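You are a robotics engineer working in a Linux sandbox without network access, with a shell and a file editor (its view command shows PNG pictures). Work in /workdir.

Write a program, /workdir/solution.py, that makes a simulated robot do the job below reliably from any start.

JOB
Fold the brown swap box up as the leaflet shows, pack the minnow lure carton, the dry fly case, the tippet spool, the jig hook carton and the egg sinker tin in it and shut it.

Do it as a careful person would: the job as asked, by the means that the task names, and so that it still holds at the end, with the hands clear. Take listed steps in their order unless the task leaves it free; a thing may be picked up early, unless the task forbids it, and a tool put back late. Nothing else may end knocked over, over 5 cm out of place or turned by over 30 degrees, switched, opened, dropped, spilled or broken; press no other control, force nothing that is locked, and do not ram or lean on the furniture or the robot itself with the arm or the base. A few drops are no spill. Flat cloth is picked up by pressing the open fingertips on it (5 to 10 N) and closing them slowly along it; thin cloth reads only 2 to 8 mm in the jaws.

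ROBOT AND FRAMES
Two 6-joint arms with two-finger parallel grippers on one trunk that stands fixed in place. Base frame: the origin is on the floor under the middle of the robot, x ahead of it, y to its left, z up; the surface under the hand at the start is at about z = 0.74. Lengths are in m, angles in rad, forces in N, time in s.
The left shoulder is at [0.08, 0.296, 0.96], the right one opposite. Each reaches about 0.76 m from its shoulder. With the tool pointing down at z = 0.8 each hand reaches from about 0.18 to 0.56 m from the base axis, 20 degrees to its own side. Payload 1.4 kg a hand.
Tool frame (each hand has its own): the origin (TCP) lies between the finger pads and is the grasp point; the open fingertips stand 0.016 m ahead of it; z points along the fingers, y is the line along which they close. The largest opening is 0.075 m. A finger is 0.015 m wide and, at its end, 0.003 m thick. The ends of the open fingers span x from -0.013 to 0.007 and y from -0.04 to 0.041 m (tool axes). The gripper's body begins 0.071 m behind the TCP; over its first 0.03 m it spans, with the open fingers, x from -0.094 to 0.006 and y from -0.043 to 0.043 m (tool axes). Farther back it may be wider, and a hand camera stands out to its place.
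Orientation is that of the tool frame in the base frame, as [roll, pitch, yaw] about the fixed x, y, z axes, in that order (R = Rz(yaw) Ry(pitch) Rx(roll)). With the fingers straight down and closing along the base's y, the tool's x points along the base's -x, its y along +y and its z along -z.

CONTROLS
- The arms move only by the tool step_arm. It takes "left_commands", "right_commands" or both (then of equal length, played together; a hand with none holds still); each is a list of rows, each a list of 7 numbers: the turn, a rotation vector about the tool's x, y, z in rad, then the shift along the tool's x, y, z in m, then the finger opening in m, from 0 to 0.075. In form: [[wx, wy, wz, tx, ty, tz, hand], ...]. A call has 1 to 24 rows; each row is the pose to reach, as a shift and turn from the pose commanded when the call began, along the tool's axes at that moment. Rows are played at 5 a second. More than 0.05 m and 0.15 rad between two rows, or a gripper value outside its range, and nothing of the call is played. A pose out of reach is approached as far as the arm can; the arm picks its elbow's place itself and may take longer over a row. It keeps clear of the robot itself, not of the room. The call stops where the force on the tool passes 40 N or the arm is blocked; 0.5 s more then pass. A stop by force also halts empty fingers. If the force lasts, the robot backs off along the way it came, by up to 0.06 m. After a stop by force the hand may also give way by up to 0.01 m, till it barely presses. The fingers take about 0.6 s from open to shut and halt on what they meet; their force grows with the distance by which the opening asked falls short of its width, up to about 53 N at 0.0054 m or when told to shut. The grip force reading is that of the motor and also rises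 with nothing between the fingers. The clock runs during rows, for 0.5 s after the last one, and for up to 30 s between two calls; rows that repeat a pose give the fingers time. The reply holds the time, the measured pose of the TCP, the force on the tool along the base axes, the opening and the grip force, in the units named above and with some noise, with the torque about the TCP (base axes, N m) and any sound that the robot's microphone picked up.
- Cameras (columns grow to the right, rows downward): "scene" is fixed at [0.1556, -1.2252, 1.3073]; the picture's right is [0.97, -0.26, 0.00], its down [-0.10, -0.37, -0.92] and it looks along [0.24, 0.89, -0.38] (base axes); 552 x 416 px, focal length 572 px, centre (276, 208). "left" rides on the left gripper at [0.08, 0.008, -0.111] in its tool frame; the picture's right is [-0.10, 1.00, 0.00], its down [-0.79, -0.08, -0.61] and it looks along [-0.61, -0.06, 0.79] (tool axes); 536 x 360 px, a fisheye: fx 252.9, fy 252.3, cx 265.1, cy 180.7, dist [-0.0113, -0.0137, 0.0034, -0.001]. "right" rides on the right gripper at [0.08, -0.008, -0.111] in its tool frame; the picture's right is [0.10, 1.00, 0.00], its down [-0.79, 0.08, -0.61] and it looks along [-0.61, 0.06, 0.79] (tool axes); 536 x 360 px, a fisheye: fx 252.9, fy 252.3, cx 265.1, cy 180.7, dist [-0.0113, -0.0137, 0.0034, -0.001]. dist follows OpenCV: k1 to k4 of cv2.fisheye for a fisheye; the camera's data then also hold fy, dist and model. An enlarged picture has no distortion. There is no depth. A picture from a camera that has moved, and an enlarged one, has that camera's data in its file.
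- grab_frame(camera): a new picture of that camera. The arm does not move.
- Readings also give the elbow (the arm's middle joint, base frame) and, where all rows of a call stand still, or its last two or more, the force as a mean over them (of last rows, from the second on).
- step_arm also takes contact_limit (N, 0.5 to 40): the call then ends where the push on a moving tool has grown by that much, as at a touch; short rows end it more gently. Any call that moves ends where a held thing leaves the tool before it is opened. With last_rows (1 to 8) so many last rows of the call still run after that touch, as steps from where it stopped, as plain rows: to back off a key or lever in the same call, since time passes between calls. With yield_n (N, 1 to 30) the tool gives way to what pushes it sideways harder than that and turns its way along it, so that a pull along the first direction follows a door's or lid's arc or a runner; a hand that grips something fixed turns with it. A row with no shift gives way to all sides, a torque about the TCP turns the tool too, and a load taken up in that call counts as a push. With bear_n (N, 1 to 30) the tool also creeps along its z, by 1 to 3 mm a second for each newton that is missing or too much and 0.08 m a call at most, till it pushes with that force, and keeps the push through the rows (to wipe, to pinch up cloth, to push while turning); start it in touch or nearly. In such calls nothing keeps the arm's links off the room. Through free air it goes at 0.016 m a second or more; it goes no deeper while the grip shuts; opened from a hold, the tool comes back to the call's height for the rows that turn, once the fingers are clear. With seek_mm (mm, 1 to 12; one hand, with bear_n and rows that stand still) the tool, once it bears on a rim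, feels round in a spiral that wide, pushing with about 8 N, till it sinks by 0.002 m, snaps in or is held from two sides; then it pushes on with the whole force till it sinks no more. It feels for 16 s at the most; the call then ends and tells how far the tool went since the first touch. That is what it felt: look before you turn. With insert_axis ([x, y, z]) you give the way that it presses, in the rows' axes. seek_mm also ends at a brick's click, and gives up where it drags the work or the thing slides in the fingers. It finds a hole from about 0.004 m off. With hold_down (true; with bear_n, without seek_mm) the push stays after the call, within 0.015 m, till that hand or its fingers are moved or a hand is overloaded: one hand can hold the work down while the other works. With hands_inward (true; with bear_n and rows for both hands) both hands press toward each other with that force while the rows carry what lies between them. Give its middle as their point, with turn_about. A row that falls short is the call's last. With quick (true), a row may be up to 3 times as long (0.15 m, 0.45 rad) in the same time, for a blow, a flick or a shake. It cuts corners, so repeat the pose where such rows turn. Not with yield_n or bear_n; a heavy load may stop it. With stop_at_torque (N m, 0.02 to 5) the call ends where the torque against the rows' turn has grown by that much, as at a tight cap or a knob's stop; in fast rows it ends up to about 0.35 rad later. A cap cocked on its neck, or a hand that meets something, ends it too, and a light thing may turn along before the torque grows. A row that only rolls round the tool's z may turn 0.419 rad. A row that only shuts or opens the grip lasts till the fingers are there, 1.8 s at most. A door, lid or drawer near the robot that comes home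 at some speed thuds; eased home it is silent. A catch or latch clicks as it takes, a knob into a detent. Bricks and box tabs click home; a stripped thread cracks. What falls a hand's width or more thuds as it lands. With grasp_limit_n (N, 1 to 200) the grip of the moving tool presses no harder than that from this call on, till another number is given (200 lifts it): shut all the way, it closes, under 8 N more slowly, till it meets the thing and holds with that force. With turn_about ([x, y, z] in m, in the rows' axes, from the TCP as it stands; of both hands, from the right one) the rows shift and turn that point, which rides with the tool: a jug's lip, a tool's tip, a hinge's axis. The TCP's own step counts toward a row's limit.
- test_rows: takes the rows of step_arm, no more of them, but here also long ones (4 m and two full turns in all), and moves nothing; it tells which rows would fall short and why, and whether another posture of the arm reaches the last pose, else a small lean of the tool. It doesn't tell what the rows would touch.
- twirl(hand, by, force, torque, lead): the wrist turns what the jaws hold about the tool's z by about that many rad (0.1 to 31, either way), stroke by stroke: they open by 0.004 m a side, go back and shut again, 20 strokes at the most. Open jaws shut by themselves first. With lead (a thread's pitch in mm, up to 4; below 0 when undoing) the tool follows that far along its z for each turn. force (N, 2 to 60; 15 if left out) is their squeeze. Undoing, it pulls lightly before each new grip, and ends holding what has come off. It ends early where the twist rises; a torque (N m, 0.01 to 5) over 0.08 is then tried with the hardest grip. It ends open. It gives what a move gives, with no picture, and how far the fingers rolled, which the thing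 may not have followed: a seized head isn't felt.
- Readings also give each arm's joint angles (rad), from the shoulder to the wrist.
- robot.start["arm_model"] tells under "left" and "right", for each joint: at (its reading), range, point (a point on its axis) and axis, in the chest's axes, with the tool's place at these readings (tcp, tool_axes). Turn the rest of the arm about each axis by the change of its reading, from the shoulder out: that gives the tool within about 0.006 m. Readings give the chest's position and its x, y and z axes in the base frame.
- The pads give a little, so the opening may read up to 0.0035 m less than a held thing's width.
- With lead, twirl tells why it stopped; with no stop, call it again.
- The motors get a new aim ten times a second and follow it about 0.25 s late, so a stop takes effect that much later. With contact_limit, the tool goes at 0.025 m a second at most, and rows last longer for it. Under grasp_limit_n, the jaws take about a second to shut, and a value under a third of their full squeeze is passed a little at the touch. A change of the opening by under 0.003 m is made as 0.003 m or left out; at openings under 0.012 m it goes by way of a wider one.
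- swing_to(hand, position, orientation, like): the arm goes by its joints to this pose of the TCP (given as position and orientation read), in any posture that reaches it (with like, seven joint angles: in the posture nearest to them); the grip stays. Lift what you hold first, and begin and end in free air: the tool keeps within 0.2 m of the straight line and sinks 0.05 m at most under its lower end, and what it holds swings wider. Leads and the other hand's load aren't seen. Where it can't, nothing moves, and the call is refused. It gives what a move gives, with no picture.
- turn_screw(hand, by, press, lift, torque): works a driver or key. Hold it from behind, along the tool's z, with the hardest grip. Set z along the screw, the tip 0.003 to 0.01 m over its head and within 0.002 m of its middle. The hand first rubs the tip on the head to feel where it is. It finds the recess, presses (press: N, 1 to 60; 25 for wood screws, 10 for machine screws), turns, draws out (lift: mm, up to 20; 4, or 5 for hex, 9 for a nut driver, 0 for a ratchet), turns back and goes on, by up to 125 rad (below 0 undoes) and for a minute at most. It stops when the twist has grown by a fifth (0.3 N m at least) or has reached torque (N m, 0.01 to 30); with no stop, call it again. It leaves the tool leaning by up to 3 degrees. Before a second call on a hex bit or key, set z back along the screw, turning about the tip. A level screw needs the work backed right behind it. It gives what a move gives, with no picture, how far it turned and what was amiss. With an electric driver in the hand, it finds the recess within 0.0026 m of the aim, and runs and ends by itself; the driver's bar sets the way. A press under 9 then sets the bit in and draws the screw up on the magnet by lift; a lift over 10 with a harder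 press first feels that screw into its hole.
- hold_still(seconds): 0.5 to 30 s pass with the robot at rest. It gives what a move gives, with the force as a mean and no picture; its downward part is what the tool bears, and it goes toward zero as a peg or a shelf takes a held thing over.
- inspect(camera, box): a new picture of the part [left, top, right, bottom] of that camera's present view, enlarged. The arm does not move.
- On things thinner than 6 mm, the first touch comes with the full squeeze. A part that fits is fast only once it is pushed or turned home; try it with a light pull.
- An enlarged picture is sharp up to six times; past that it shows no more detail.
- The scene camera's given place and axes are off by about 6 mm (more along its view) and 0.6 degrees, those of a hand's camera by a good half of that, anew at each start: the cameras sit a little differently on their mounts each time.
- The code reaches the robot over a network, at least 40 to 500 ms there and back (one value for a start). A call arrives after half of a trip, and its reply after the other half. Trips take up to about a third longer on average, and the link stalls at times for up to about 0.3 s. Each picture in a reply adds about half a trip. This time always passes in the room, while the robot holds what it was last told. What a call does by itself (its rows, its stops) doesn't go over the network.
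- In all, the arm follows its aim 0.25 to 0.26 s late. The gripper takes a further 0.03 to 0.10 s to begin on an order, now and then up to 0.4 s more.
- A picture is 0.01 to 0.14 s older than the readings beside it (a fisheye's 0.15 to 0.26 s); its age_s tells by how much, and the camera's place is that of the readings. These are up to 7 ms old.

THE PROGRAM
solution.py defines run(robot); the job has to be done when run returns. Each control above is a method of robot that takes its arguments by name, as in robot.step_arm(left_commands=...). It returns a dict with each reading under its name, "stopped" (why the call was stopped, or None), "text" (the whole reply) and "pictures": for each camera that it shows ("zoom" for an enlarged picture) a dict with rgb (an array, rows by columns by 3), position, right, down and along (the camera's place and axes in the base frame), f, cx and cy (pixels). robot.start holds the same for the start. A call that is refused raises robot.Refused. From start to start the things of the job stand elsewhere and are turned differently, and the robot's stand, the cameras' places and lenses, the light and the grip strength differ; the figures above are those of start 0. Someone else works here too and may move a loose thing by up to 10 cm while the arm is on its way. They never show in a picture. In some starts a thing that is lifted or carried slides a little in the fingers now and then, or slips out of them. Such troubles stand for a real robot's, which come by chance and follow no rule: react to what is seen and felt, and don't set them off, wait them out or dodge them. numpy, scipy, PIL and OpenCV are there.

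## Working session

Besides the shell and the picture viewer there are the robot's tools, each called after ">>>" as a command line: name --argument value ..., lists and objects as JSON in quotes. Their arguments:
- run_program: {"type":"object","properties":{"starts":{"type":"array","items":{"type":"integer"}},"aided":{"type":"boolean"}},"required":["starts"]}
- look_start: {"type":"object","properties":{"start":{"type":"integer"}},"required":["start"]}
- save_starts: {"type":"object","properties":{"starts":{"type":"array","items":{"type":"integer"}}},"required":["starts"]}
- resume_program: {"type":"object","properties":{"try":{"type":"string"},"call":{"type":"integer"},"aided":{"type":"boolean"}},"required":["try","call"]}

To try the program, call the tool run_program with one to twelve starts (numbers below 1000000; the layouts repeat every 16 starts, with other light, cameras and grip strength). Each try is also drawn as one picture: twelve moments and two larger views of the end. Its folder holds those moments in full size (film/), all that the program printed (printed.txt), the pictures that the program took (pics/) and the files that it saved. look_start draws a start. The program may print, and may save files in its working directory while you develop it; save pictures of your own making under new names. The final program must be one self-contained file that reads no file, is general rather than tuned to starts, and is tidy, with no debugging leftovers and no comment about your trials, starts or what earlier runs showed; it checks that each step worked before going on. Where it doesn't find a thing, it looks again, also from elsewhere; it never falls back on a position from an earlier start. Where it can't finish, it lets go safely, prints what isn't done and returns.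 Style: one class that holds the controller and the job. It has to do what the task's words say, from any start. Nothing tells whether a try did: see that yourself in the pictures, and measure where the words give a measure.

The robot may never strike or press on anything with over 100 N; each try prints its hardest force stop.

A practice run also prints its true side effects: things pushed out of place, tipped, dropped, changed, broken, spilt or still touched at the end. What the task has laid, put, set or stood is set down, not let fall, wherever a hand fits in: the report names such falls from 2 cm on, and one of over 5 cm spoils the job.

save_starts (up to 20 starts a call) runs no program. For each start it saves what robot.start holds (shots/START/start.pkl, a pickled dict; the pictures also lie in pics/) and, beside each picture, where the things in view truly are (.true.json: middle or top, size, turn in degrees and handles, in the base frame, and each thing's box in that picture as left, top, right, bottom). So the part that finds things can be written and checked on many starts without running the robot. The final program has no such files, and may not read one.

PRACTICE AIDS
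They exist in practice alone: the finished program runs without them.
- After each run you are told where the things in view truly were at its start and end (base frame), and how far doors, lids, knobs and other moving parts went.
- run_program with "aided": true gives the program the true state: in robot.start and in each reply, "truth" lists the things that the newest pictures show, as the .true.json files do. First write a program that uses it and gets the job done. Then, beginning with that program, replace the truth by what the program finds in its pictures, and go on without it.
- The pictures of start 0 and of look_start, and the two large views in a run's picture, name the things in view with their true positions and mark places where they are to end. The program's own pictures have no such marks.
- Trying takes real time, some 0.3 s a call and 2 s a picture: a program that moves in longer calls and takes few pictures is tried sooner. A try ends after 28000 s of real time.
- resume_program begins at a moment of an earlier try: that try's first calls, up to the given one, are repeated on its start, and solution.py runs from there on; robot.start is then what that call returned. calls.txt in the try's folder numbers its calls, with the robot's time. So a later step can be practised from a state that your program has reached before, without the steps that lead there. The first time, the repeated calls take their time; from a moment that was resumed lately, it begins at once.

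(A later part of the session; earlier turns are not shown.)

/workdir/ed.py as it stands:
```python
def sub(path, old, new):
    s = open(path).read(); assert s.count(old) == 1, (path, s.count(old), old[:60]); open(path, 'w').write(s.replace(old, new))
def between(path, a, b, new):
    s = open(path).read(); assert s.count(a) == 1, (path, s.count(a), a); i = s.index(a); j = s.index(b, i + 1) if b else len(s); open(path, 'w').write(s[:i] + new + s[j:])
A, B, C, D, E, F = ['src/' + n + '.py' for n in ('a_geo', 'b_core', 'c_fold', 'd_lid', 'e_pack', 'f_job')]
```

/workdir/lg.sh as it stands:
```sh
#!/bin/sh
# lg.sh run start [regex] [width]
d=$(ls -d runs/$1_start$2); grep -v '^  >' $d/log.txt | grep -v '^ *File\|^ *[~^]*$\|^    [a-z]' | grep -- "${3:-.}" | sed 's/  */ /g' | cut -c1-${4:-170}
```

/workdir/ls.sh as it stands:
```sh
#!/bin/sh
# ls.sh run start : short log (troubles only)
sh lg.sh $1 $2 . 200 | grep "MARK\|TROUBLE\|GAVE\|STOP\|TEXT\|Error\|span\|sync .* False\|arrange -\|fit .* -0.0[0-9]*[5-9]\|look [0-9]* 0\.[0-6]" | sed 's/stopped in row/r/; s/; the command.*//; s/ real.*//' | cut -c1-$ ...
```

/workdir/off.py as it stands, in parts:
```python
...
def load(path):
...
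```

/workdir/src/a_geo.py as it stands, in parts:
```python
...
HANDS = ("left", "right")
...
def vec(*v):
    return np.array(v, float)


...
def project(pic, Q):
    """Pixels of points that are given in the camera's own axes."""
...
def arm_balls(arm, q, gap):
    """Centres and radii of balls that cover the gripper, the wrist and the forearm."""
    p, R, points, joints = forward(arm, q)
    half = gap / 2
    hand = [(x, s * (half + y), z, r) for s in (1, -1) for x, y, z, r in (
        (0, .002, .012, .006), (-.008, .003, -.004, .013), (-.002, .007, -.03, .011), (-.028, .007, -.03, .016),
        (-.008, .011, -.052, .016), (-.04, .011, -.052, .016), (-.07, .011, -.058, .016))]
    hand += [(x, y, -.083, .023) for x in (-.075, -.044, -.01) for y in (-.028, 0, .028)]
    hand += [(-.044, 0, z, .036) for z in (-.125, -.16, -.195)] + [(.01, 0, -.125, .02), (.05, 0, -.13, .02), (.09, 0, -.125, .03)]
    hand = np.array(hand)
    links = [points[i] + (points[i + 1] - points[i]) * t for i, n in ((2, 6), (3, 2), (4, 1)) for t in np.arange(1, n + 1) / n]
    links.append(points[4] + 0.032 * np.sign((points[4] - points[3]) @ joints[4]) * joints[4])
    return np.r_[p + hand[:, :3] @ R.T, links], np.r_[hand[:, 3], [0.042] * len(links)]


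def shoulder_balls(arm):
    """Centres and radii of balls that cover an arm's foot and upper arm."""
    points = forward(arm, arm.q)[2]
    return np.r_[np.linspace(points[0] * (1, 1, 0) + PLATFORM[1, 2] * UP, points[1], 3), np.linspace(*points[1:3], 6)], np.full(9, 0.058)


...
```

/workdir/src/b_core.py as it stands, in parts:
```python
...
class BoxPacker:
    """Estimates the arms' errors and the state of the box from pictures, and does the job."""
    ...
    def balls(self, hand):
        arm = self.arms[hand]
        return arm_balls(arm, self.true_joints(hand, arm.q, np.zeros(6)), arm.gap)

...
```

```bash
cd /workdir && cat src/e_pack.py src/f_job.py && cat exp/f1.py && cat dryall.sh && cat dev/harness.py | head -120
```

```text
    # ------------------------------------------------------------------ finding the goods

    def resemblance(self, view, image, thing, places, band):
        """How well a thing would explain a picture at each of some places: its outline, its colour and its label."""
        def seen(points):
            uv = project(view.pic, (points - eye) @ axes)
            return sample(image, uv) * self.unhidden(view, uv)[..., None]

        eye, axes, _ = self.camera(view)
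        turns = Rotation.from_euler("z", places[:, 2:], degrees=True).as_matrix().transpose(0, 2, 1)
        middle = np.c_[places[:, :2], np.full(len(places), TABLE + 0.006)][:, None]
        rim, normals = thing.rim @ turns, thing.normals @ turns
        far = (((eye - middle - rim) * normals).sum(2) < 0)[..., None]
        edge, across = middle + rim + far * thing.height * UP, band * (normals + (far - 0.5) * UP)
        inner, outer = seen(edge - across), seen(edge + across)
        weights = np.where(far, (1, 0.8), (1, 0.5))
        outline = ((inner * weights).max(2) - (outer * weights).max(2)).mean(1)
        colour = np.minimum(inner[..., 0].mean(1) / 0.3, 1) - 2 * seen(edge + 0.008 * normals)[..., 0].mean(1)
        label = seen(middle + rim[:, ::2] * np.resize((0.15, 0.4), 20)[:, None] + thing.height * UP)[..., 1].mean(1)
        return 0.6 * outline + 0.2 * colour + 0.2 * np.minimum(label / 0.4, 1)

    def spot(self, view, name):
        """The place (x, y, yaw) at which a picture shows a thing best, and how well."""
        def best(place, shift, turn, band):
            shifts, turns = np.linspace(-shift, shift, 13), [0] if thing.round else np.linspace(-turn, turn, 13)
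            places = place + np.stack(np.meshgrid(shifts, shifts, turns), -1).reshape(-1, 3)
            scores = self.resemblance(view, image, thing, places, band)
            return scores.max(), places[scores.argmax()]

        thing, (x0, y0, _) = GOODS[name], self.home
        image, xs, ys = likeness(view.rgb, thing), np.arange(x0 - 0.21, x0 + 0.27, 0.004), np.arange(y0 - 0.2, y0 + 0.56, 0.004)
        top, seen = self.top_view(view, xs, ys, TABLE + 0.018)
        colour = likeness(top, thing)[..., 0] * seen
        blobs = cv2.GaussianBlur(colour, (0, 0), 4) - 1.5 * cv2.GaussianBlur(colour, (0, 0), 12)
        peaks = sorted(map(tuple, np.argwhere(blobs == ndimage.maximum_filter(blobs, 9))), key=lambda cell: -blobs[cell])
        found = [best(best(vec(xs[i], ys[j], 0), 0.015 + thing.length / 3, 90, 0.004)[1], 0.005, 12, 0.0018) for i, j in peaks[:3] if blobs[i, j] > 0.02]
        return max(found, key=lambda one: one[0], default=(0, None))

    def locate(self, *names):
        """Find goods afresh with the left hand's camera: from where it is, from above where they were or seem to be,
        then from other places. Tells whether all were found."""
        def search(view):
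            for name in list(hints):
                score, place = self.spot(view, name)
                self.spotted(view, name, score, place)
                if score > 0.55 and view.camera == "left" and np.linalg.norm(place[:2] - self.tool("left")[0][:2]) < 0.17:
                    self.goods[name] = place
                    del hints[name]
                elif score > 0.35:
                    hints[name] = place[:2]

        hints = {name: self.goods.pop(name, self.home + (0, 0.31, 0))[:2] for name in names}
        search(self.shoot("left"))
        for turn, offset in ((-60, None), (0, None), (-60, (-0.1, 0.32)), (60, None), (0, (0.08, 0.3)), (-90, (0, 0.08)),
                             (90, (0, 0.42)), (-100, None), (0, (0.15, 0.15)), (0, (-0.12, 0.15)), (100, None)):
            if hints and self.oversee("left", vec(*(self.home[:2] + offset if offset else next(iter(hints.values()))), TABLE), 0.11, turn):
                search(self.shoot("left"))
                if hints and turn == 0:
                    search(self.zoom(self.home + (0, 0.25, 0), 0.3))
        return not hints

    # ------------------------------------------------------------------ packing

    def packed(self, name):
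        """Tells whether a thing lies in the box, clear of where the wings and the flap come down."""
        x, y, yaw = self.goods.get(name, np.zeros(3))
        rim = self.local(GOODS[name].rim @ rz(yaw).T + (x, y, TABLE))
        return np.abs(rim[:, 0]).max() < 0.09 and -0.076 < rim[:, 1].min() and rim[:, 1].max() < 0.065

    def clearance(self, name, points):
        """How far some points keep from the box's walls and from the other goods."""
        x, y, z = np.moveaxis(self.local(points), -1, 0)
        gaps = [np.maximum(np.abs(np.maximum(np.abs(x) - 0.104, np.abs(y) - 0.078)) - 0.005, z - 0.047)]
        gaps += [np.maximum(outside(GOODS[other], place, points), z - 0.008 - GOODS[other].height)
                 for other, place in self.goods.items() if other != name]
        return np.min(gaps, axis=(0, -1))

    def free_slot(self, name):
        """A thing's place in the box, or the nearest at which it and the fingers have room."""
        thing, shifts = GOODS[name], np.arange(-0.12, 0.121, 0.003)
        spots = (thing.slot + np.stack(np.meshgrid(shifts, shifts), -1).reshape(-1, 2)) @ np.eye(2, 3)
        spots = spots[(np.abs(spots[:, 0]) + thing.width / 2 < 0.086) & (np.abs(spots[:, 1] + 0.006) + thing.length / 2 < 0.066)]
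        shape = np.r_[thing.rim, thing.rim[::4] / 2, jaws(thing.width + 0.008) @ lean(-90, 25, -90).T]
        room = np.minimum(self.clearance(name, self.world(spots[:, None] + shape + CARD * UP)), 0.003)
        return spots[np.argmax(20 * room - np.linalg.norm(spots[:, :2] - thing.slot, axis=1))]

    def slot_paths(self, *spots):
        """Ways to come down on places in the box with a thing between the fingers."""
        for tilt, sway in ((20, 0), (28, 0), (34, 0), (34, 10), (34, 18)):
            R = self.facing(ry(-sway) @ lean(-90, tilt, -90))
            yield [pose(self.world((*spot[:2], z)), R, 0) for spot in spots for z in (CARRY, 0.032, 0.002)]

    def pick_paths(self, name):
        """Ways to take a thing across its width and carry it over the box, those with room for the fingers first."""
        thing, (x, y, yaw), options = GOODS[name], self.goods[name], []
        over = self.first_fit("left", self.slot_paths(thing.slot))[0]
        tilt, ahead = math.degrees(math.asin(-over.R[2, 0])), math.degrees(self.x[5]) - 90
        for heading in range(-180, 180, 20) if thing.round else (yaw - 90, yaw + 90):
            for steeper, sway in itertools.product((0, 10, -10, -20, -30), (0, 8, -8, 16, -16, 24)):
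                R = rz(heading + 90) @ ry(-sway) @ lean(-90, tilt + steeper, -90)
                room, gap = max((min(self.clearance(name, (x, y, TABLE + 0.008) + jaws(gap) @ R.T), 0.003) + gap / 20, gap)
                                for gap in (min(OPEN, thing.width + 0.028), thing.width + 0.014))
                cost = abs(steeper) + abs(sway) + 5 * (1 - cos(heading - ahead)) - 8000 * room
                options.append((cost, len(options), R, gap))
        for _, _, R, gap in sorted(options):
            down = [pose(vec(x, y, TABLE + z), R, gap) for z in (0.08, 0.036, 0.004)]
            yield [*down, pose(vec(x, y, TABLE + CARRY), R, 0), pose((down[0].p + over.p) / 2, R @ rot(unrot(R.T @ over.R) / 2)), over]

    def transfer(self, name):
        """Take a thing gently, carry it low, and set it down in the box. Tells whether it stayed between the fingers."""
        def look_again(hand):
            if not self.locate(name):
                raise Failed("the %s is not in sight" % name)

        arm = self.arms["left"]
        if name not in self.goods:
            look_again("left")
        hover, above, touch, lifted, _, over = self.approach("left", lambda: self.pick_paths(name), look_again)
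        if np.linalg.norm(self.tool("left")[0] - hover.p) > 0.02:
            self.swing("left", hover)
        self.reach("left", above, step=0.012, within=0.0015)
        self.move("left", touch, step=0.006)
        self.reach("left", pose(vec(*touch.p[:2], self.tool("left")[0][2] + 0.002)), within=0.0015)
        self.probe("left", "astride")
        held = self.tool("left")[0][2] < TABLE + 0.021 and self.move("left", *[pose(gap=0)] * 7, grasp_limit_n=GENTLE) and arm.gap > 0.015
        self.probe("left", "grasp")
        if held and self.move("left", lifted, over, step=0.015) and arm.gap > 0.015:
            self.look()
            over, above, down = self.first_fit("left", self.slot_paths(self.free_slot(name)))
            held = self.reach("left", over, above, step=0.012, within=0.0015) and self.move("left", down, down, step=0.005)
            self.probe("left", "laid")
            self.goods[name] = vec(*down.p[:2], math.degrees(self.x[5]))
        else:
            held, self.goods[name] = False, vec(*self.tool("left")[0][:2], 0)
        held = held and arm.gap > 0.015
        self.set_down()
        return held

    def set_down(self):
        """Lower what the left hand holds, unless it is down, let it go and rise."""
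        arm, (x, y, z) = self.arms["left"], self.aimed("left")[0]
        if arm.grip == 0 and arm.gap > 0.015 and z > TABLE + 0.01:
            self.move("left", pose(vec(x, y, TABLE + 0.008)), step=0.006)
        self.move("left", *[pose(gap=min(OPEN, arm.gap + 0.01))] * 3)
        self.move("left", pose(vec(x, y, TABLE + 0.08)), step=0.01, grasp_limit_n=200)

    def pack(self):
        def slots():
            return self.slot_paths(*(thing.slot for thing in GOODS.values()))

        self.stand_tray(dict(left=lambda: (a + b for a in slots() for b in self.flap_paths()), right=self.lid_paths), dict(left=slots))
        self.locate(*GOODS)
        tries, laid = dict.fromkeys(GOODS, 0), dict.fromkeys(GOODS, True)
        while max(tries.values()) < 6:
            waiting = [name for name in GOODS if not self.packed(name) or not laid[name] and tries[name] < 3]
            if waiting:
                name = min(waiting, key=tries.get)
                tries[name] += 1
                laid[name] = self.transfer(name)
                self.locate(name)
            elif self.locate(*GOODS) and all(map(self.packed, GOODS)):
                return
        raise Failed("the %s does not go in" % name)

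    # ------------------------------------------------------------------ the job

    def let_go(self):
        """Take both hands off the work and out of the way, as far as that can be done."""
        for action in (self.set_down if self.arms["left"].grip == 0 and self.arms["left"].gap > 0.02 else tuple,
                       lambda: self.withdraw(*HANDS), lambda: self.withdraw("right"), lambda: self.withdraw("left")):
            try:
                action()
            except (Failed, self.robot.Refused):
                continue

    def persist(self, step):
        """Do a step; after a failure, let go, look at the box and go on with what is left of it. Gives the last trouble."""
        for attempt in range(3):
            try:
                if attempt and self.calibrated:
                    self.relax(3, *(name for name in NAMES[1:] if self.angle(name) > 3))
                    self.look()
                return step()
            except (Failed, self.robot.Refused) as error:
                trouble = error
                self.remark("TROUBLE", error)
                self.let_go()
        return trouble

    def work(self):
        steps = [(self.find, "find the blank"), (self.fold_sides, "fold up the sides"), (self.fold_ears, "fold in the ears"),
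                 (self.fold_front, "fold and lock the front wall"), (self.fold_back, "raise the back wall and the lid"),
                 (self.fold_wings, "fold the lid's wings and flap"), (self.pack, "pack the goods"), (self.shut, "shut the box")]
        for i, (step, _) in enumerate(steps):
            trouble = self.persist(step)
            if trouble:
                print("Stopped because %s. Not done: %s." % (trouble, "; ".join(words for _, words in steps[i:])))
                return
        self.let_go()
        print("The box is folded, packed and shut.")


def run(robot):
    BoxPacker(robot).work()
SNAPS = ('half', 'squeeze', 'grasp', 'laid', 'raised', 'stood', 'twisted', 'over', 'bent', 'tucked', 'home')
def main(b):
    steps(b)
#!/bin/sh
for i in ${@:-0 1 2 3 4 5 6 7 8 9 10 11 12 13 14 15}; do echo $i; done | OMP_NUM_THREADS=1 OPENBLAS_NUM_THREADS=1 xargs -P2 -I{} sh -c 'r=$(python3 dry.py {} 2>&1 | tail -1); echo "{}: $r"'


import pickle, base64, zlib, time, traceback
np.set_printoptions(suppress=True, linewidth=200)
RECS = []; T0 = time.time()
LOG = open('log.txt', 'w')
def log(*a):
    print(*a, file=LOG, flush=True)
class Counter:
    def __init__(s, r, n):
        s.r = r; s.n = n; s.start = r.start; s.Refused = r.Refused; s.truth = {}; s.t = 0; s.pics = 0; s.last = r.start
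        s.eat(r.start)
    def eat(s, r):
        for t in r.get('truth') or []:
            s.truth[t['name'].replace('brown swap box ', '')] = dict(t, n=s.n)
    def __getattr__(s, k):
        f = getattr(s.r, k)
        def g(**a):
            s.n += 1
            r = f(**a); s.eat(r); s.t = r.get('time_s', s.t)
            if 'left_position' in r: s.last = r
            txt = r['text']
            if r.get('stopped'): log('#', s.n, 'STOP', r['stopped'][:90])
            odd = [l for l in txt.split('\n') if not l.startswith(('time_s', 'left_', 'right_', 'chest', 'left joints', 'right joints', 'truth', 'stops so far', 'stopped in')) and l.strip()]
            odd = [l for l in odd if 'joints allow' not in l and len(l) > (0 if k not in ('inspect', 'grab_frame') else 90)]
            if odd: log('#', s.n, 'TEXT', [l[:260] for l in odd])
            return r
        return g
class Dev(BoxPacker):
    def __init__(s, robot):
        s.raw = robot
        if CHECK:
            d = pickle.loads(zlib.decompress(base64.b85decode(CHECK)))
            s.robot = Counter(robot, d.pop('n')); s.robot.truth = d.pop('truth'); s.__dict__.update(d)
            for a in s.arms.values(): rest_pose(a)
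            s.__dict__.setdefault('home', vec(.4, -.09, TABLE)); s.__dict__.setdefault('clicked', False); s.__dict__.setdefault('last_ranges', {})
        else:
            BoxPacker.__init__(s, Counter(robot, 0))
    def note(s, reply):
        for h, a in s.arms.items():
            RECS.append((h, a.q_sent.copy(), a.q.copy(), a.force.copy(), vec(*reply[h + '_wrist_torque']), s.robot.n, a.gap, a.wrench.copy()))
    def rec(s, h):
        a = s.arms[h]; RECS.append((h, a.q_sent.copy(), a.q.copy(), a.force.copy(), vec(*s.robot.last[h + '_wrist_torque'])))
        pickle.dump(RECS, open('recs.pkl', 'wb'))
    def mark(s, name):
        s.send({'right': [(s.arms['right'].q_sent, s.arms['right'].grip)]})
        d = {k: v for k, v in s.__dict__.items() if k not in ('robot', 'raw')}
        d['n'] = s.robot.n; d['truth'] = s.robot.truth
        pickle.dump(d, open('ck_%s.pkl' % name, 'wb')); log('MARK', name, s.robot.n, s.robot.t, 'real %.0f cpu %.0f' % (time.time() - T0, time.process_time()))
    def show(s, h, tag='', finger=0):
        p = s.finger(h, finger); a = s.arms[h]
        log('#', s.robot.n, tag, h, 't', s.robot.t, 'tip', (s.local(p) * 1e3).round(1), 'miss', (s.miss(h) * 1e3).round(1), np.degrees(unrot(s.tool(h)[1] @ s.aimed(h)[1].T)).round(1), 'F', a.force, 'gap', a.gap, 'grip', s.robot.last[h + '_grip_force'])
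    def angles(s, tag=''):
        T = s.robot.truth; n = max(t['n'] for t in T.values()) if T else 0
        b = T.get('brown swap box')
        log('   ', tag, ' '.join('%s %.0f' % (TN.get(k, k), t['now']) for k, t in sorted(T.items()) if 'now' in t and t['n'] == n and abs(t['now']) > .6), b and (b['centre'], b['yaw'], b['tilt']))
    def snap(s, tag='', at=(0, 0, .02), half=.2):
        if not hasattr(s, 'scenepic'):
            s.scenepic = {k: v for k, v in s.robot.grab_frame(camera='scene')['pictures']['scene'].items() if k != 'rgb'}
        pic = s.scenepic
        Q = (s.world(at) - pic['position']) @ np.c_[pic['right'], pic['down'], pic['along']]
        u, v = project(pic, Q); w = half * pic['f'] / Q[2]
        r = s.robot.inspect(camera='scene', box=[int(max(0, u - w)), int(max(0, v - w * .75)), int(min(552, u + w)), int(min(416, v + w * .75))])
        cv2.imwrite('s_%04d_%s.jpg' % (s.robot.n, tag), r['pictures']['zoom']['rgb'][:, :, ::-1])
        s.angles(tag)
    def match(s, views, span, ranges):
        tag = '%04d' % s.robot.n; x0 = s.x.copy()
        pickle.dump(dict(views=[{k: v for k, v in view.__dict__.items() if k not in ('rgb', 'edges')} for view in views], x=s.x, P=s.P, truth=s.robot.truth, n=s.robot.n, arms=s.arms, span=span, ranges=ranges, home=s.home), open('m_%s_%d.pkl' % (tag, span * 1000), 'wb'))
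        s.counts = []; r = BoxPacker.match(s, views, span, ranges)
        for view in views: cv2.imwrite('o_%s_%s.jpg' % (tag, view.camera), overlay(s, view))
        T = {TN[k]: t['now'] for k, t in s.robot.truth.items() if k in TN and t['n'] >= s.robot.n - 2}
        d = s.x - x0
        log('  look', tag, '%.2f' % r[0], 'lead %.0f' % r[1] if ranges else ' '.join('%d/%d' % tuple(c) for c in s.counts[-len(views):]), 'span %d' % (span * 1000) if span > .02 else '', 'd %.0f %.0f %.0f' % (d[0] * 1e3, d[1] * 1e3, np.degrees(d[5])), 'at %.0f %.0f %.0f' % (s.x[0] * 1e3, s.x[1] * 1e3, np.degrees(s.x[5])),
            ' '.join('%s %.0f/%s' % (k, s.angle(k), '%.0f' % T[k] if k in T else '?') for k in NAMES[1:] if abs(s.angle(k) - T.get(k, s.angle(k))) > 7 or k in ranges))
        return r
    def fit_box(s, view, least=.5, place=None, panels=None):
        c = BoxPacker.fit_box(s, view, least, place, panels); s.__dict__.setdefault('counts', []).append(c)
        if least > .6: log('  fit', s.robot.n, view.camera, c)
        return c
    def view(s, camera, pic):
        v = BoxPacker.view(s, camera, pic); v.x0 = s.x.copy(); return v
def overlay(b, view, k=1.5):
    im = cv2.resize(view.pic['rgb'][:, :, ::-1], None, fx=k, fy=k, interpolation=cv2.INTER_CUBIC)
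    e = b.edge_profiles(view, 2.5)
    for uv, sc, sp in zip(e.uv, e.score, e.spread):
        j = sc.argmax(); ok = sc[j] > 5 and abs(e.d[j]) < sp + .25
        cv2.circle(im, tuple(np.round(((uv + .5) * k - .5) * 4).astype(int)), 5, (0, 255, 0) if ok else (0, 0, 255), -1, cv2.LINE_AA, 2)
    return im
def run(robot):
    b = Dev(robot)
    try:
        main(b)
    except Exception:
        log(traceback.format_exc()); print(traceback.format_exc()[-600:])
    pickle.dump(RECS, open('recs.pkl', 'wb'))
```

```bash
cd /workdir && sed -n 330,450p src/c_fold.py; ls runs | tail -12
```

```text
        """Where a point of the flat blank comes to lie, and its panel's normal, if some creases had other angles."""
        R, t = panel_frames([math.radians(angles.get(key, self.angle(key))) for key in NAMES])[name]
        point, R = self.world(R @ point + t, R)
        return point, R[:, 2]

    def grip_side(self):
        self.withdraw("left")
        self.lift_off("right", 0.034)
        self.grip("right", lambda: self.grip_paths([(-0.1015, -0.025, 0.0135)], [lean(90, tilt, 90) for tilt in (36, 30, 20, 10)]), 0.001)
        self.expect("sideN", 90, 1)

    def under_front(self, R, angle, radius, force=0.0, ahead=0.0):
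        """The pose in which the shut fingers lift the front wall from outside."""
        crease = self.crease("front")
        tip = crease.point + radius * crease.radial(angle) - 0.002 * crease.onward(angle) + ahead * crease.out
        return pose(tip, R, 0, force * crease.onward(angle))

    def lifting_paths(self):
        """Ways to get a finger under the front wall and swing it up."""
        span = 0.075 if self.angle("top") + self.angle("inner") < 45 else 0.038
        for pitch in (0, 10, 20, 30):
            R = self.facing(rx(-40) @ ry(-pitch) @ DOWN)
            yield [self.under_front(R, 38, 0.155), self.under_front(R, 19, 0.124), self.under_front(R, 18, span - 0.005),
                   *[self.under_front(R, angle, min(span, np.interp(angle, (18, 60), (0.075, 0.05))), 0.5 + angle / 40) for angle in range(25, 96, 10)],
                   self.under_front(R, 60, 0.06), self.under_front(R, 60, 0.07, ahead=0.05)]

    def raise_front(self):
        """Lift the blank by its near side, get a finger under the front wall and raise it."""
        poses = self.approach("left", self.lifting_paths)
        spot, R = self.aimed("right")
        self.move("left", *poses[:2])
        self.move("right", pose(), pose(spot + 0.04 * UP, rot(self.crease("front").axis * 0.12) @ R), step=0.01)
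        self.move("left", poses[2], step=0.01)
        self.probe("left", "under")
        self.move("right", pose(spot, R), pose(force=-20 * UP), step=0.008)
        self.move("left", *poses[3:-2], step=0.005)
        self.probe("left", "upright")
        self.move("left", *poses[-2:], step=0.012)
        self.relax(2, "top", "inner")
        self.look("left", front=(0, 44, 60))

    def roll_paths(self):
        """Ways to stand the front wall up and turn its upper part over the ears, between the fingers."""
        def over(bend):
            top = np.interp(bend, (0, 20, 105, 150, 180), (0, 10, 95, 97, 80))
            tip, normal = self.on_panel("inner", vec(0, np.interp(bend, (50, 100), (0.157, 0.16)), 0), front=90, top=top, inner=bend - top)
            tilt, ahead = np.interp(bend, (0, 70, 90, 130, 170), (40, 35, 28, 18, 0)), self.box_frame()[1][:, 1]
            gap = np.interp(bend, (15, 60), (0, 1)) * (np.interp(bend, (60, 80), (0.094, 0.083)) - self.local(tip)[1]) / cos(tilt)
            force = np.interp(bend, (0, 30), (2, 6)) * normal if bend < 65 else \
                -np.interp(bend, (100, 120, 150), (6, 7, 3)) * UP - np.interp(bend, (60, 80, 120, 150), (0, 4, 4, 1)) * ahead
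            return pose(tip, self.facing(rx(-tilt) @ ry(-pitch) @ DOWN), gap, force, finger=-1)

        def sprung(angle, back=0.0, force=0.0):
            held, turn = over(bent), rot(crease.axis * math.radians(angle - 90))
            tip = crease.point + turn @ (held.p - back * held.R[:, 2] - crease.point)
            return pose(tip, turn @ held.R, held.gap + 0.012 * (force == 0), force * crease.onward(angle), finger=-1)

        crease, start = self.crease("front"), min(self.angle("front"), 80)
        bent = np.clip(self.angle("top") + self.angle("inner") - 25, 60, 110)
        for pitch in (0, 10, 20, 30, 38):
            R = self.facing(rx(-40) @ ry(-pitch) @ DOWN)
            if self.angle("top") + self.angle("inner") < 55:
                bends, poses = range(0, 141, 10), [self.under_front(R, start, 0.075, ahead=0.045)]
                poses += [self.under_front(R, angle, radius, force) for angle, radius, force in (
                    (start, 0.06, 0), (start / 2 + 45, 0.052, 1.5), (95, 0.05, 2.9), (86, 0.05, 0.5), (86, 0.074, 0.5))]
            else:
                bends, poses = np.maximum(range(0, 141, 10), bent), [sprung(start, 0.06), sprung(start)]
                poses += [sprung(angle, force=5) for angle in np.linspace(start, 90, 4)]
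            yield [*poses, *map(over, bends), *[pose(self.world((0, 0.078, 0.004)), self.facing(rx(tilt) @ ry(-pitch) @ DOWN), 0.01) for tilt in (0, 6)]]

    def roll_front(self):
        poses = self.approach("left", self.roll_paths)
        self.move("left", *poses[:6], step=0.006)
        self.follow("left", poses[6:13])
        self.follow("left", poses[13:-2], limit=14, guided=self.box_frame()[1][:, 1])
        return poses[-2].R

    def lock_front(self, R):
        """Slide the fingers down both walls to the base, squeeze the walls together there and rock the hand,
        which works the inner one down, till its tabs click."""
        across, foot, gap = self.box_frame()[1][:, 0], self.world((0, 0.083, 0.004)), 0.029
        for tilt in (3, 6, 6, 8, 4, 8, 6, 8, 4, 8, 6, 8):
            self.move("left", pose(gap=gap), *[pose(foot, R, gap, -13 * UP, finger=1)] * 3, step=0.008)
            self.probe("left", "down")
            spot = self.world((0, 0.078, 0.004))
            self.move("left", *[pose(spot, R, 0, -8 * UP)] * 4, *[pose(spot, rot(across * math.radians(tilt)) @ R, 0, -8 * UP)] * 3)
            self.probe("left", "squeeze")
            if self.clicked or self.arms["left"].gap < 0.005:
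                break
            gap = 0.018 if self.arms["left"].gap < 0.012 else 0.029
        self.move("left", pose(R=R))
        self.lift_off("left", 0.03)

    def fold_front(self):
        self.clicked = self.clicked and self.angle("front") > 30
        for attempt in range(6):
            if self.clicked:
                break
            if self.arms["right"].gap < 0.001 or not self.arms["right"].wrench.any():
                self.grip_side()
            paths = self.lifting_paths if self.angle("front") < 30 else self.roll_paths
            if self.best_fit("left", paths())[0] < 0:
                self.withdraw("left")
                self.arrange("right", YAWS, left=paths)
            if self.angle("sideF") < 79:
                self.square_side("left", "sideF", 0.02)
            if self.angle("front") < 30:
                self.raise_front()
                continue
            self.lock_front(self.roll_front())
            if not self.clicked:
                self.expect("top", 52, 1)
                self.relax(5, "sideF")
                self.look("left", front=(10, 55, 92), inner=(-50, 65, 130))
        if not self.clicked:
            raise Failed("the front wall does not lock")
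        for name, angle in dict(front=90, top=81, inner=98, fearF=90, fearN=90, sideF=89.5, sideN=89.5).items():
            self.expect(name, angle, 0.5)
        self.withdraw("right")
        self.press("left", (0, 0.078, 0.045), [lean(-45, tilt, -80) for tilt in (10, 25, 40)], 22)
        self.lift_off("left")
052_start14
052_start15
052_start7
052_start8
053_start14
053_start15
053_start7
053_start8
054_start14
054_start23
054_start31
054_start8
```

```bash
cd /workdir && cat t21.py; cat t25.py; cat off.py; python3 - <<'E'
import pickle,numpy as np
d=pickle.load(open('shots/0/start.pkl','rb'))
for h in('left','right'):
    m=d['arm_model'][h]; print(h); print(np.round(m['at'],3)); print(np.round(m['point'],3)); print(np.round(m['axis'],2))
E
```

```text
from off import *
ims = []
for tag in sys.argv[1:]:
    b, views, T, fresh, d = load(glob.glob('runs/%s_start%s/m_%s_16.pkl' % tuple(tag.split('/')))[0])
    v = views[0]; eye, ax, _ = b.camera(v); im = cv2.resize(v.pic['rgb'][:, :, ::-1], None, fx=1.3, fy=1.3)
    for h in HANDS:
        for i, (c, r) in enumerate(zip(*b.balls(h))):
            Q = (c - eye) @ ax; uv = project(v.pic, Q) * 1.3
            if i > 22: cv2.circle(im, tuple(uv.astype(int)), int(1.3 * r * v.pic['f'] / Q[2]), (0, 255, 255), 1); cv2.putText(im, str(i), tuple(uv.astype(int)), 0, .4, (0, 0, 255))
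    ims.append(cv2.resize(im, (717, 540)))
cv2.imwrite('v/a.jpg', np.hstack(ims))
a = b.arms['right']; print((a.rest_points).round(3), a.rest_axes.round(2), forward(a, np.zeros(6))[0].round(3))
R = pickle.load(open('runs/052_start7/recs.pkl', 'rb'))
q = [r for r in R if r[0] == 'right' and r[5] == 334][0][2]
c, r = arm_balls(a, q, 0); dist = (vec(.35 + .197, 0, TABLE) - c) @ EASEL - r
print(c[34:].round(3), dist[[0, 25, 34, 35, 36, 37]].round(3))
import sys,pickle,numpy as np,cv2
from off import *
import glob
f=sorted(glob.glob('runs/054_start31/m_050*_16.pkl'))[0]
b,views,T,fresh,d=load(f)
G=type(b).__init__.__globals__
R=pickle.load(open('runs/054_start31/recs.pkl','rb'))
for n in (494,498):
    for r in R:
        if r[5]==n: b.arms[r[0]].q=r[2]
    a,ra=b.balls('right'); o,ro=map(np.concatenate,zip(b.balls('left'),G['shoulder_balls'](b.arms['left'])))
    D=np.linalg.norm(a[:,None]-o,axis=2)-ra[:,None]-ro
    print(n,D.min().round(3),np.unravel_index(D.argmin(),D.shape)); 
    for h in ('right','left'): print(h,G['forward'](b.arms[h],b.arms[h].q)[2].round(3).tolist())
"""offline replay of saved looks"""
import pickle, glob, sys, re
src = ''.join(open('src/%s.py' % k).read() for k in ('a_geo', 'b_core', 'c_fold', 'd_lid', 'e_pack'))
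exec(src)
CHECK = None
import builtins
_h = open('dev/harness.py').read().replace("open('log.txt', 'w')", "sys.stdout")
exec(_h); exec(open('dev/common.py').read())
def load(path):
    d = pickle.load(open(path, 'rb'))
    b = BoxPacker.__new__(BoxPacker)
    b.x, b.P, b.arms = d['x'].copy(), d['P'].copy(), d['arms']
    views = []
    for v in d['views']:
        v = SimpleNamespace(**v); v.rgb = v.pic['rgb'].astype(np.float32); v.wobble = np.zeros(6); views.append(v)
    T = {TN[k]: t['now'] for k, t in d['truth'].items() if k in TN}
    fresh = {TN[k] for k, t in d['truth'].items() if k in TN and t['n'] >= d['n'] - 3}
    return b, views, T, fresh, d
def doubtful(b):
    return [k for k, v in zip(NAMES, np.diag(b.P)[FOLDS]) if v > math.radians(4) ** 2]
left
[0.201 0.295 0.    1.589 1.241 1.559 0.2  ]
[[ 0.06   0.3   -0.041]
 [ 0.08   0.296  0.   ]
 [ 0.08   0.296  0.   ]
 [ 0.155  0.281  0.253]
 [ 0.401  0.23   0.234]
 [ 0.441  0.222  0.161]
 [ 0.403  0.23   0.125]]
[[ 0.    0.   -1.  ]
 [ 0.2   0.98  0.  ]
 [ 0.    0.    0.  ]
 [ 0.2   0.98  0.  ]
 [ 0.2   0.98  0.  ]
 [ 0.98 -0.2   0.02]
 [-0.01  0.02  1.  ]]
right
[0.594 0.363 0.    1.5   1.269 1.565 0.592]
[[ 0.06  -0.3   -0.041]
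 [ 0.077 -0.289  0.   ]
 [ 0.077 -0.289  0.   ]
 [ 0.154 -0.236  0.247]
 [ 0.363 -0.095  0.234]
 [ 0.396 -0.073  0.16 ]
 [ 0.364 -0.094  0.124]]
[[ 0.    0.    1.  ]
 [-0.56  0.83  0.  ]
 [ 0.    0.    0.  ]
 [-0.56  0.83  0.  ]
 [-0.56  0.83  0.  ]
 [-0.83 -0.56 -0.01]
 [ 0.    0.01 -1.  ]]
```

```bash
cd /workdir && sh ls.sh 054 31 | cut -c1-220 | head -60; ls runs/054_start31 | head -5; ls runs/054_start31/film
```

```text
find 1 | fold_sides 228 | fold_ears 301 | 
# 351 STOP r 2 (left hand): the held thing left the tool
# 360 TEXT ['heard: click, click']
fold_front 380 | 
 look 0403 0.66 lead 4 d 1 -2 0 at 400 -96 -2 back 38/? lid 9/0
 look 0406 0.69 lead 16 d -2 1 -1 at 398 -95 -3 back 42/? lid 3/0
fold_back 468 | 
 remark arrange -0.009 [ 0.455 -0.058 -70. ]
 remark fit right -0.008
# 494 STOP r 23 (right hand): the arm was blocked
# 494 TEXT ['the right forearm leant on something, up to 28 N']
 remark sync left False
# 498 TEXT ['the right forearm leant on something, up to 7 N']
 remark fit right -0.005
fold_wings 528 | 
 remark TROUBLE things do not keep still
pack 703 | shut 765 | 
calls.txt
ck_find.pkl
ck_fold_back.pkl
ck_fold_ears.pkl
ck_fold_front.pkl
00_0s.png
01_39s.png
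02_74s.png
03_133s.png
04_199s.png
05_301s.png
06_471s.png
07_665s.png
08_858s.png
09_1081s.png
10_1264s.png
11_1419s.png
```

```bash
cd /workdir && cat > /tmp/e.py <<'E'
from ed import *
sub(A, '''    links = [points[i] + (points[i + 1] - points[i]) * t for i, n in ((2, 6), (3, 2), (4, 1)) for t in np.arange(1, n + 1) / n]
''', '''    points[2] += 0.057 * (points[3] - points[2]) - 0.231 * np.cross(joints[2], points[3] - points[2])
    links = [*np.linspace(*points[2:4], 7), (points[3] + points[4]) / 2, *points[4:]]
''')
E
PYTHONPATH=. python3 /tmp/e.py; cat > t26.py <<'E'
from off import *
ims=[]
for k in (0,15):
    d=pickle.load(open('shots/%d/start.pkl'%k,'rb'))
    b=BoxPacker(SimpleNamespace(start=d))
    pic=d['pictures']['scene']; ax=np.c_[pic['right'],pic['down'],pic['along']]; eye=vec(*pic['position'])
    K=2; im=cv2.resize(pic['rgb'][:,:,::-1],None,fx=K,fy=K)
    for h in HANDS:
        for i,(c,r) in enumerate(zip(*map(np.concatenate,zip(b.balls(h),shoulder_balls(b.arms[h]))))):
            Q=(c-eye)@ax; uv=project(pic,Q)*K
            if i>28: cv2.circle(im,tuple(uv.astype(int)),int(K*r*pic['f']/Q[2]),(0,255,255),1)
    ims.append(im[:560,100:900])
cv2.imwrite('v/a.jpg',np.hstack(ims))
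E
python3 t26.py; python3 t25.py
```

```text
494 0.016 (np.int64(39), np.int64(29))
right [[0.06, -0.3, 0.919], [0.07, -0.282, 0.96], [0.11, -0.208, 1.21], [0.231, 0.013, 1.222], [0.248, 0.046, 1.147], [0.247, 0.001, 1.119]]
left [[0.06, 0.3, 0.919], [0.077, 0.289, 0.96], [0.29, 0.16, 1.046], [0.505, 0.03, 1.017], [0.551, 0.002, 0.953], [0.52, 0.012, 0.911]]
498 0.057 (np.int64(39), np.int64(45))
right [[0.06, -0.3, 0.919], [0.06, -0.28, 0.96], [0.059, -0.169, 1.2], [0.056, 0.071, 1.123], [0.056, 0.102, 1.045], [0.08, 0.06, 1.023]]
left [[0.06, 0.3, 0.919], [0.077, 0.29, 0.96], [0.292, 0.16, 1.041], [0.507, 0.03, 1.013], [0.552, 0.003, 0.948], [0.521, 0.014, 0.906]]
```

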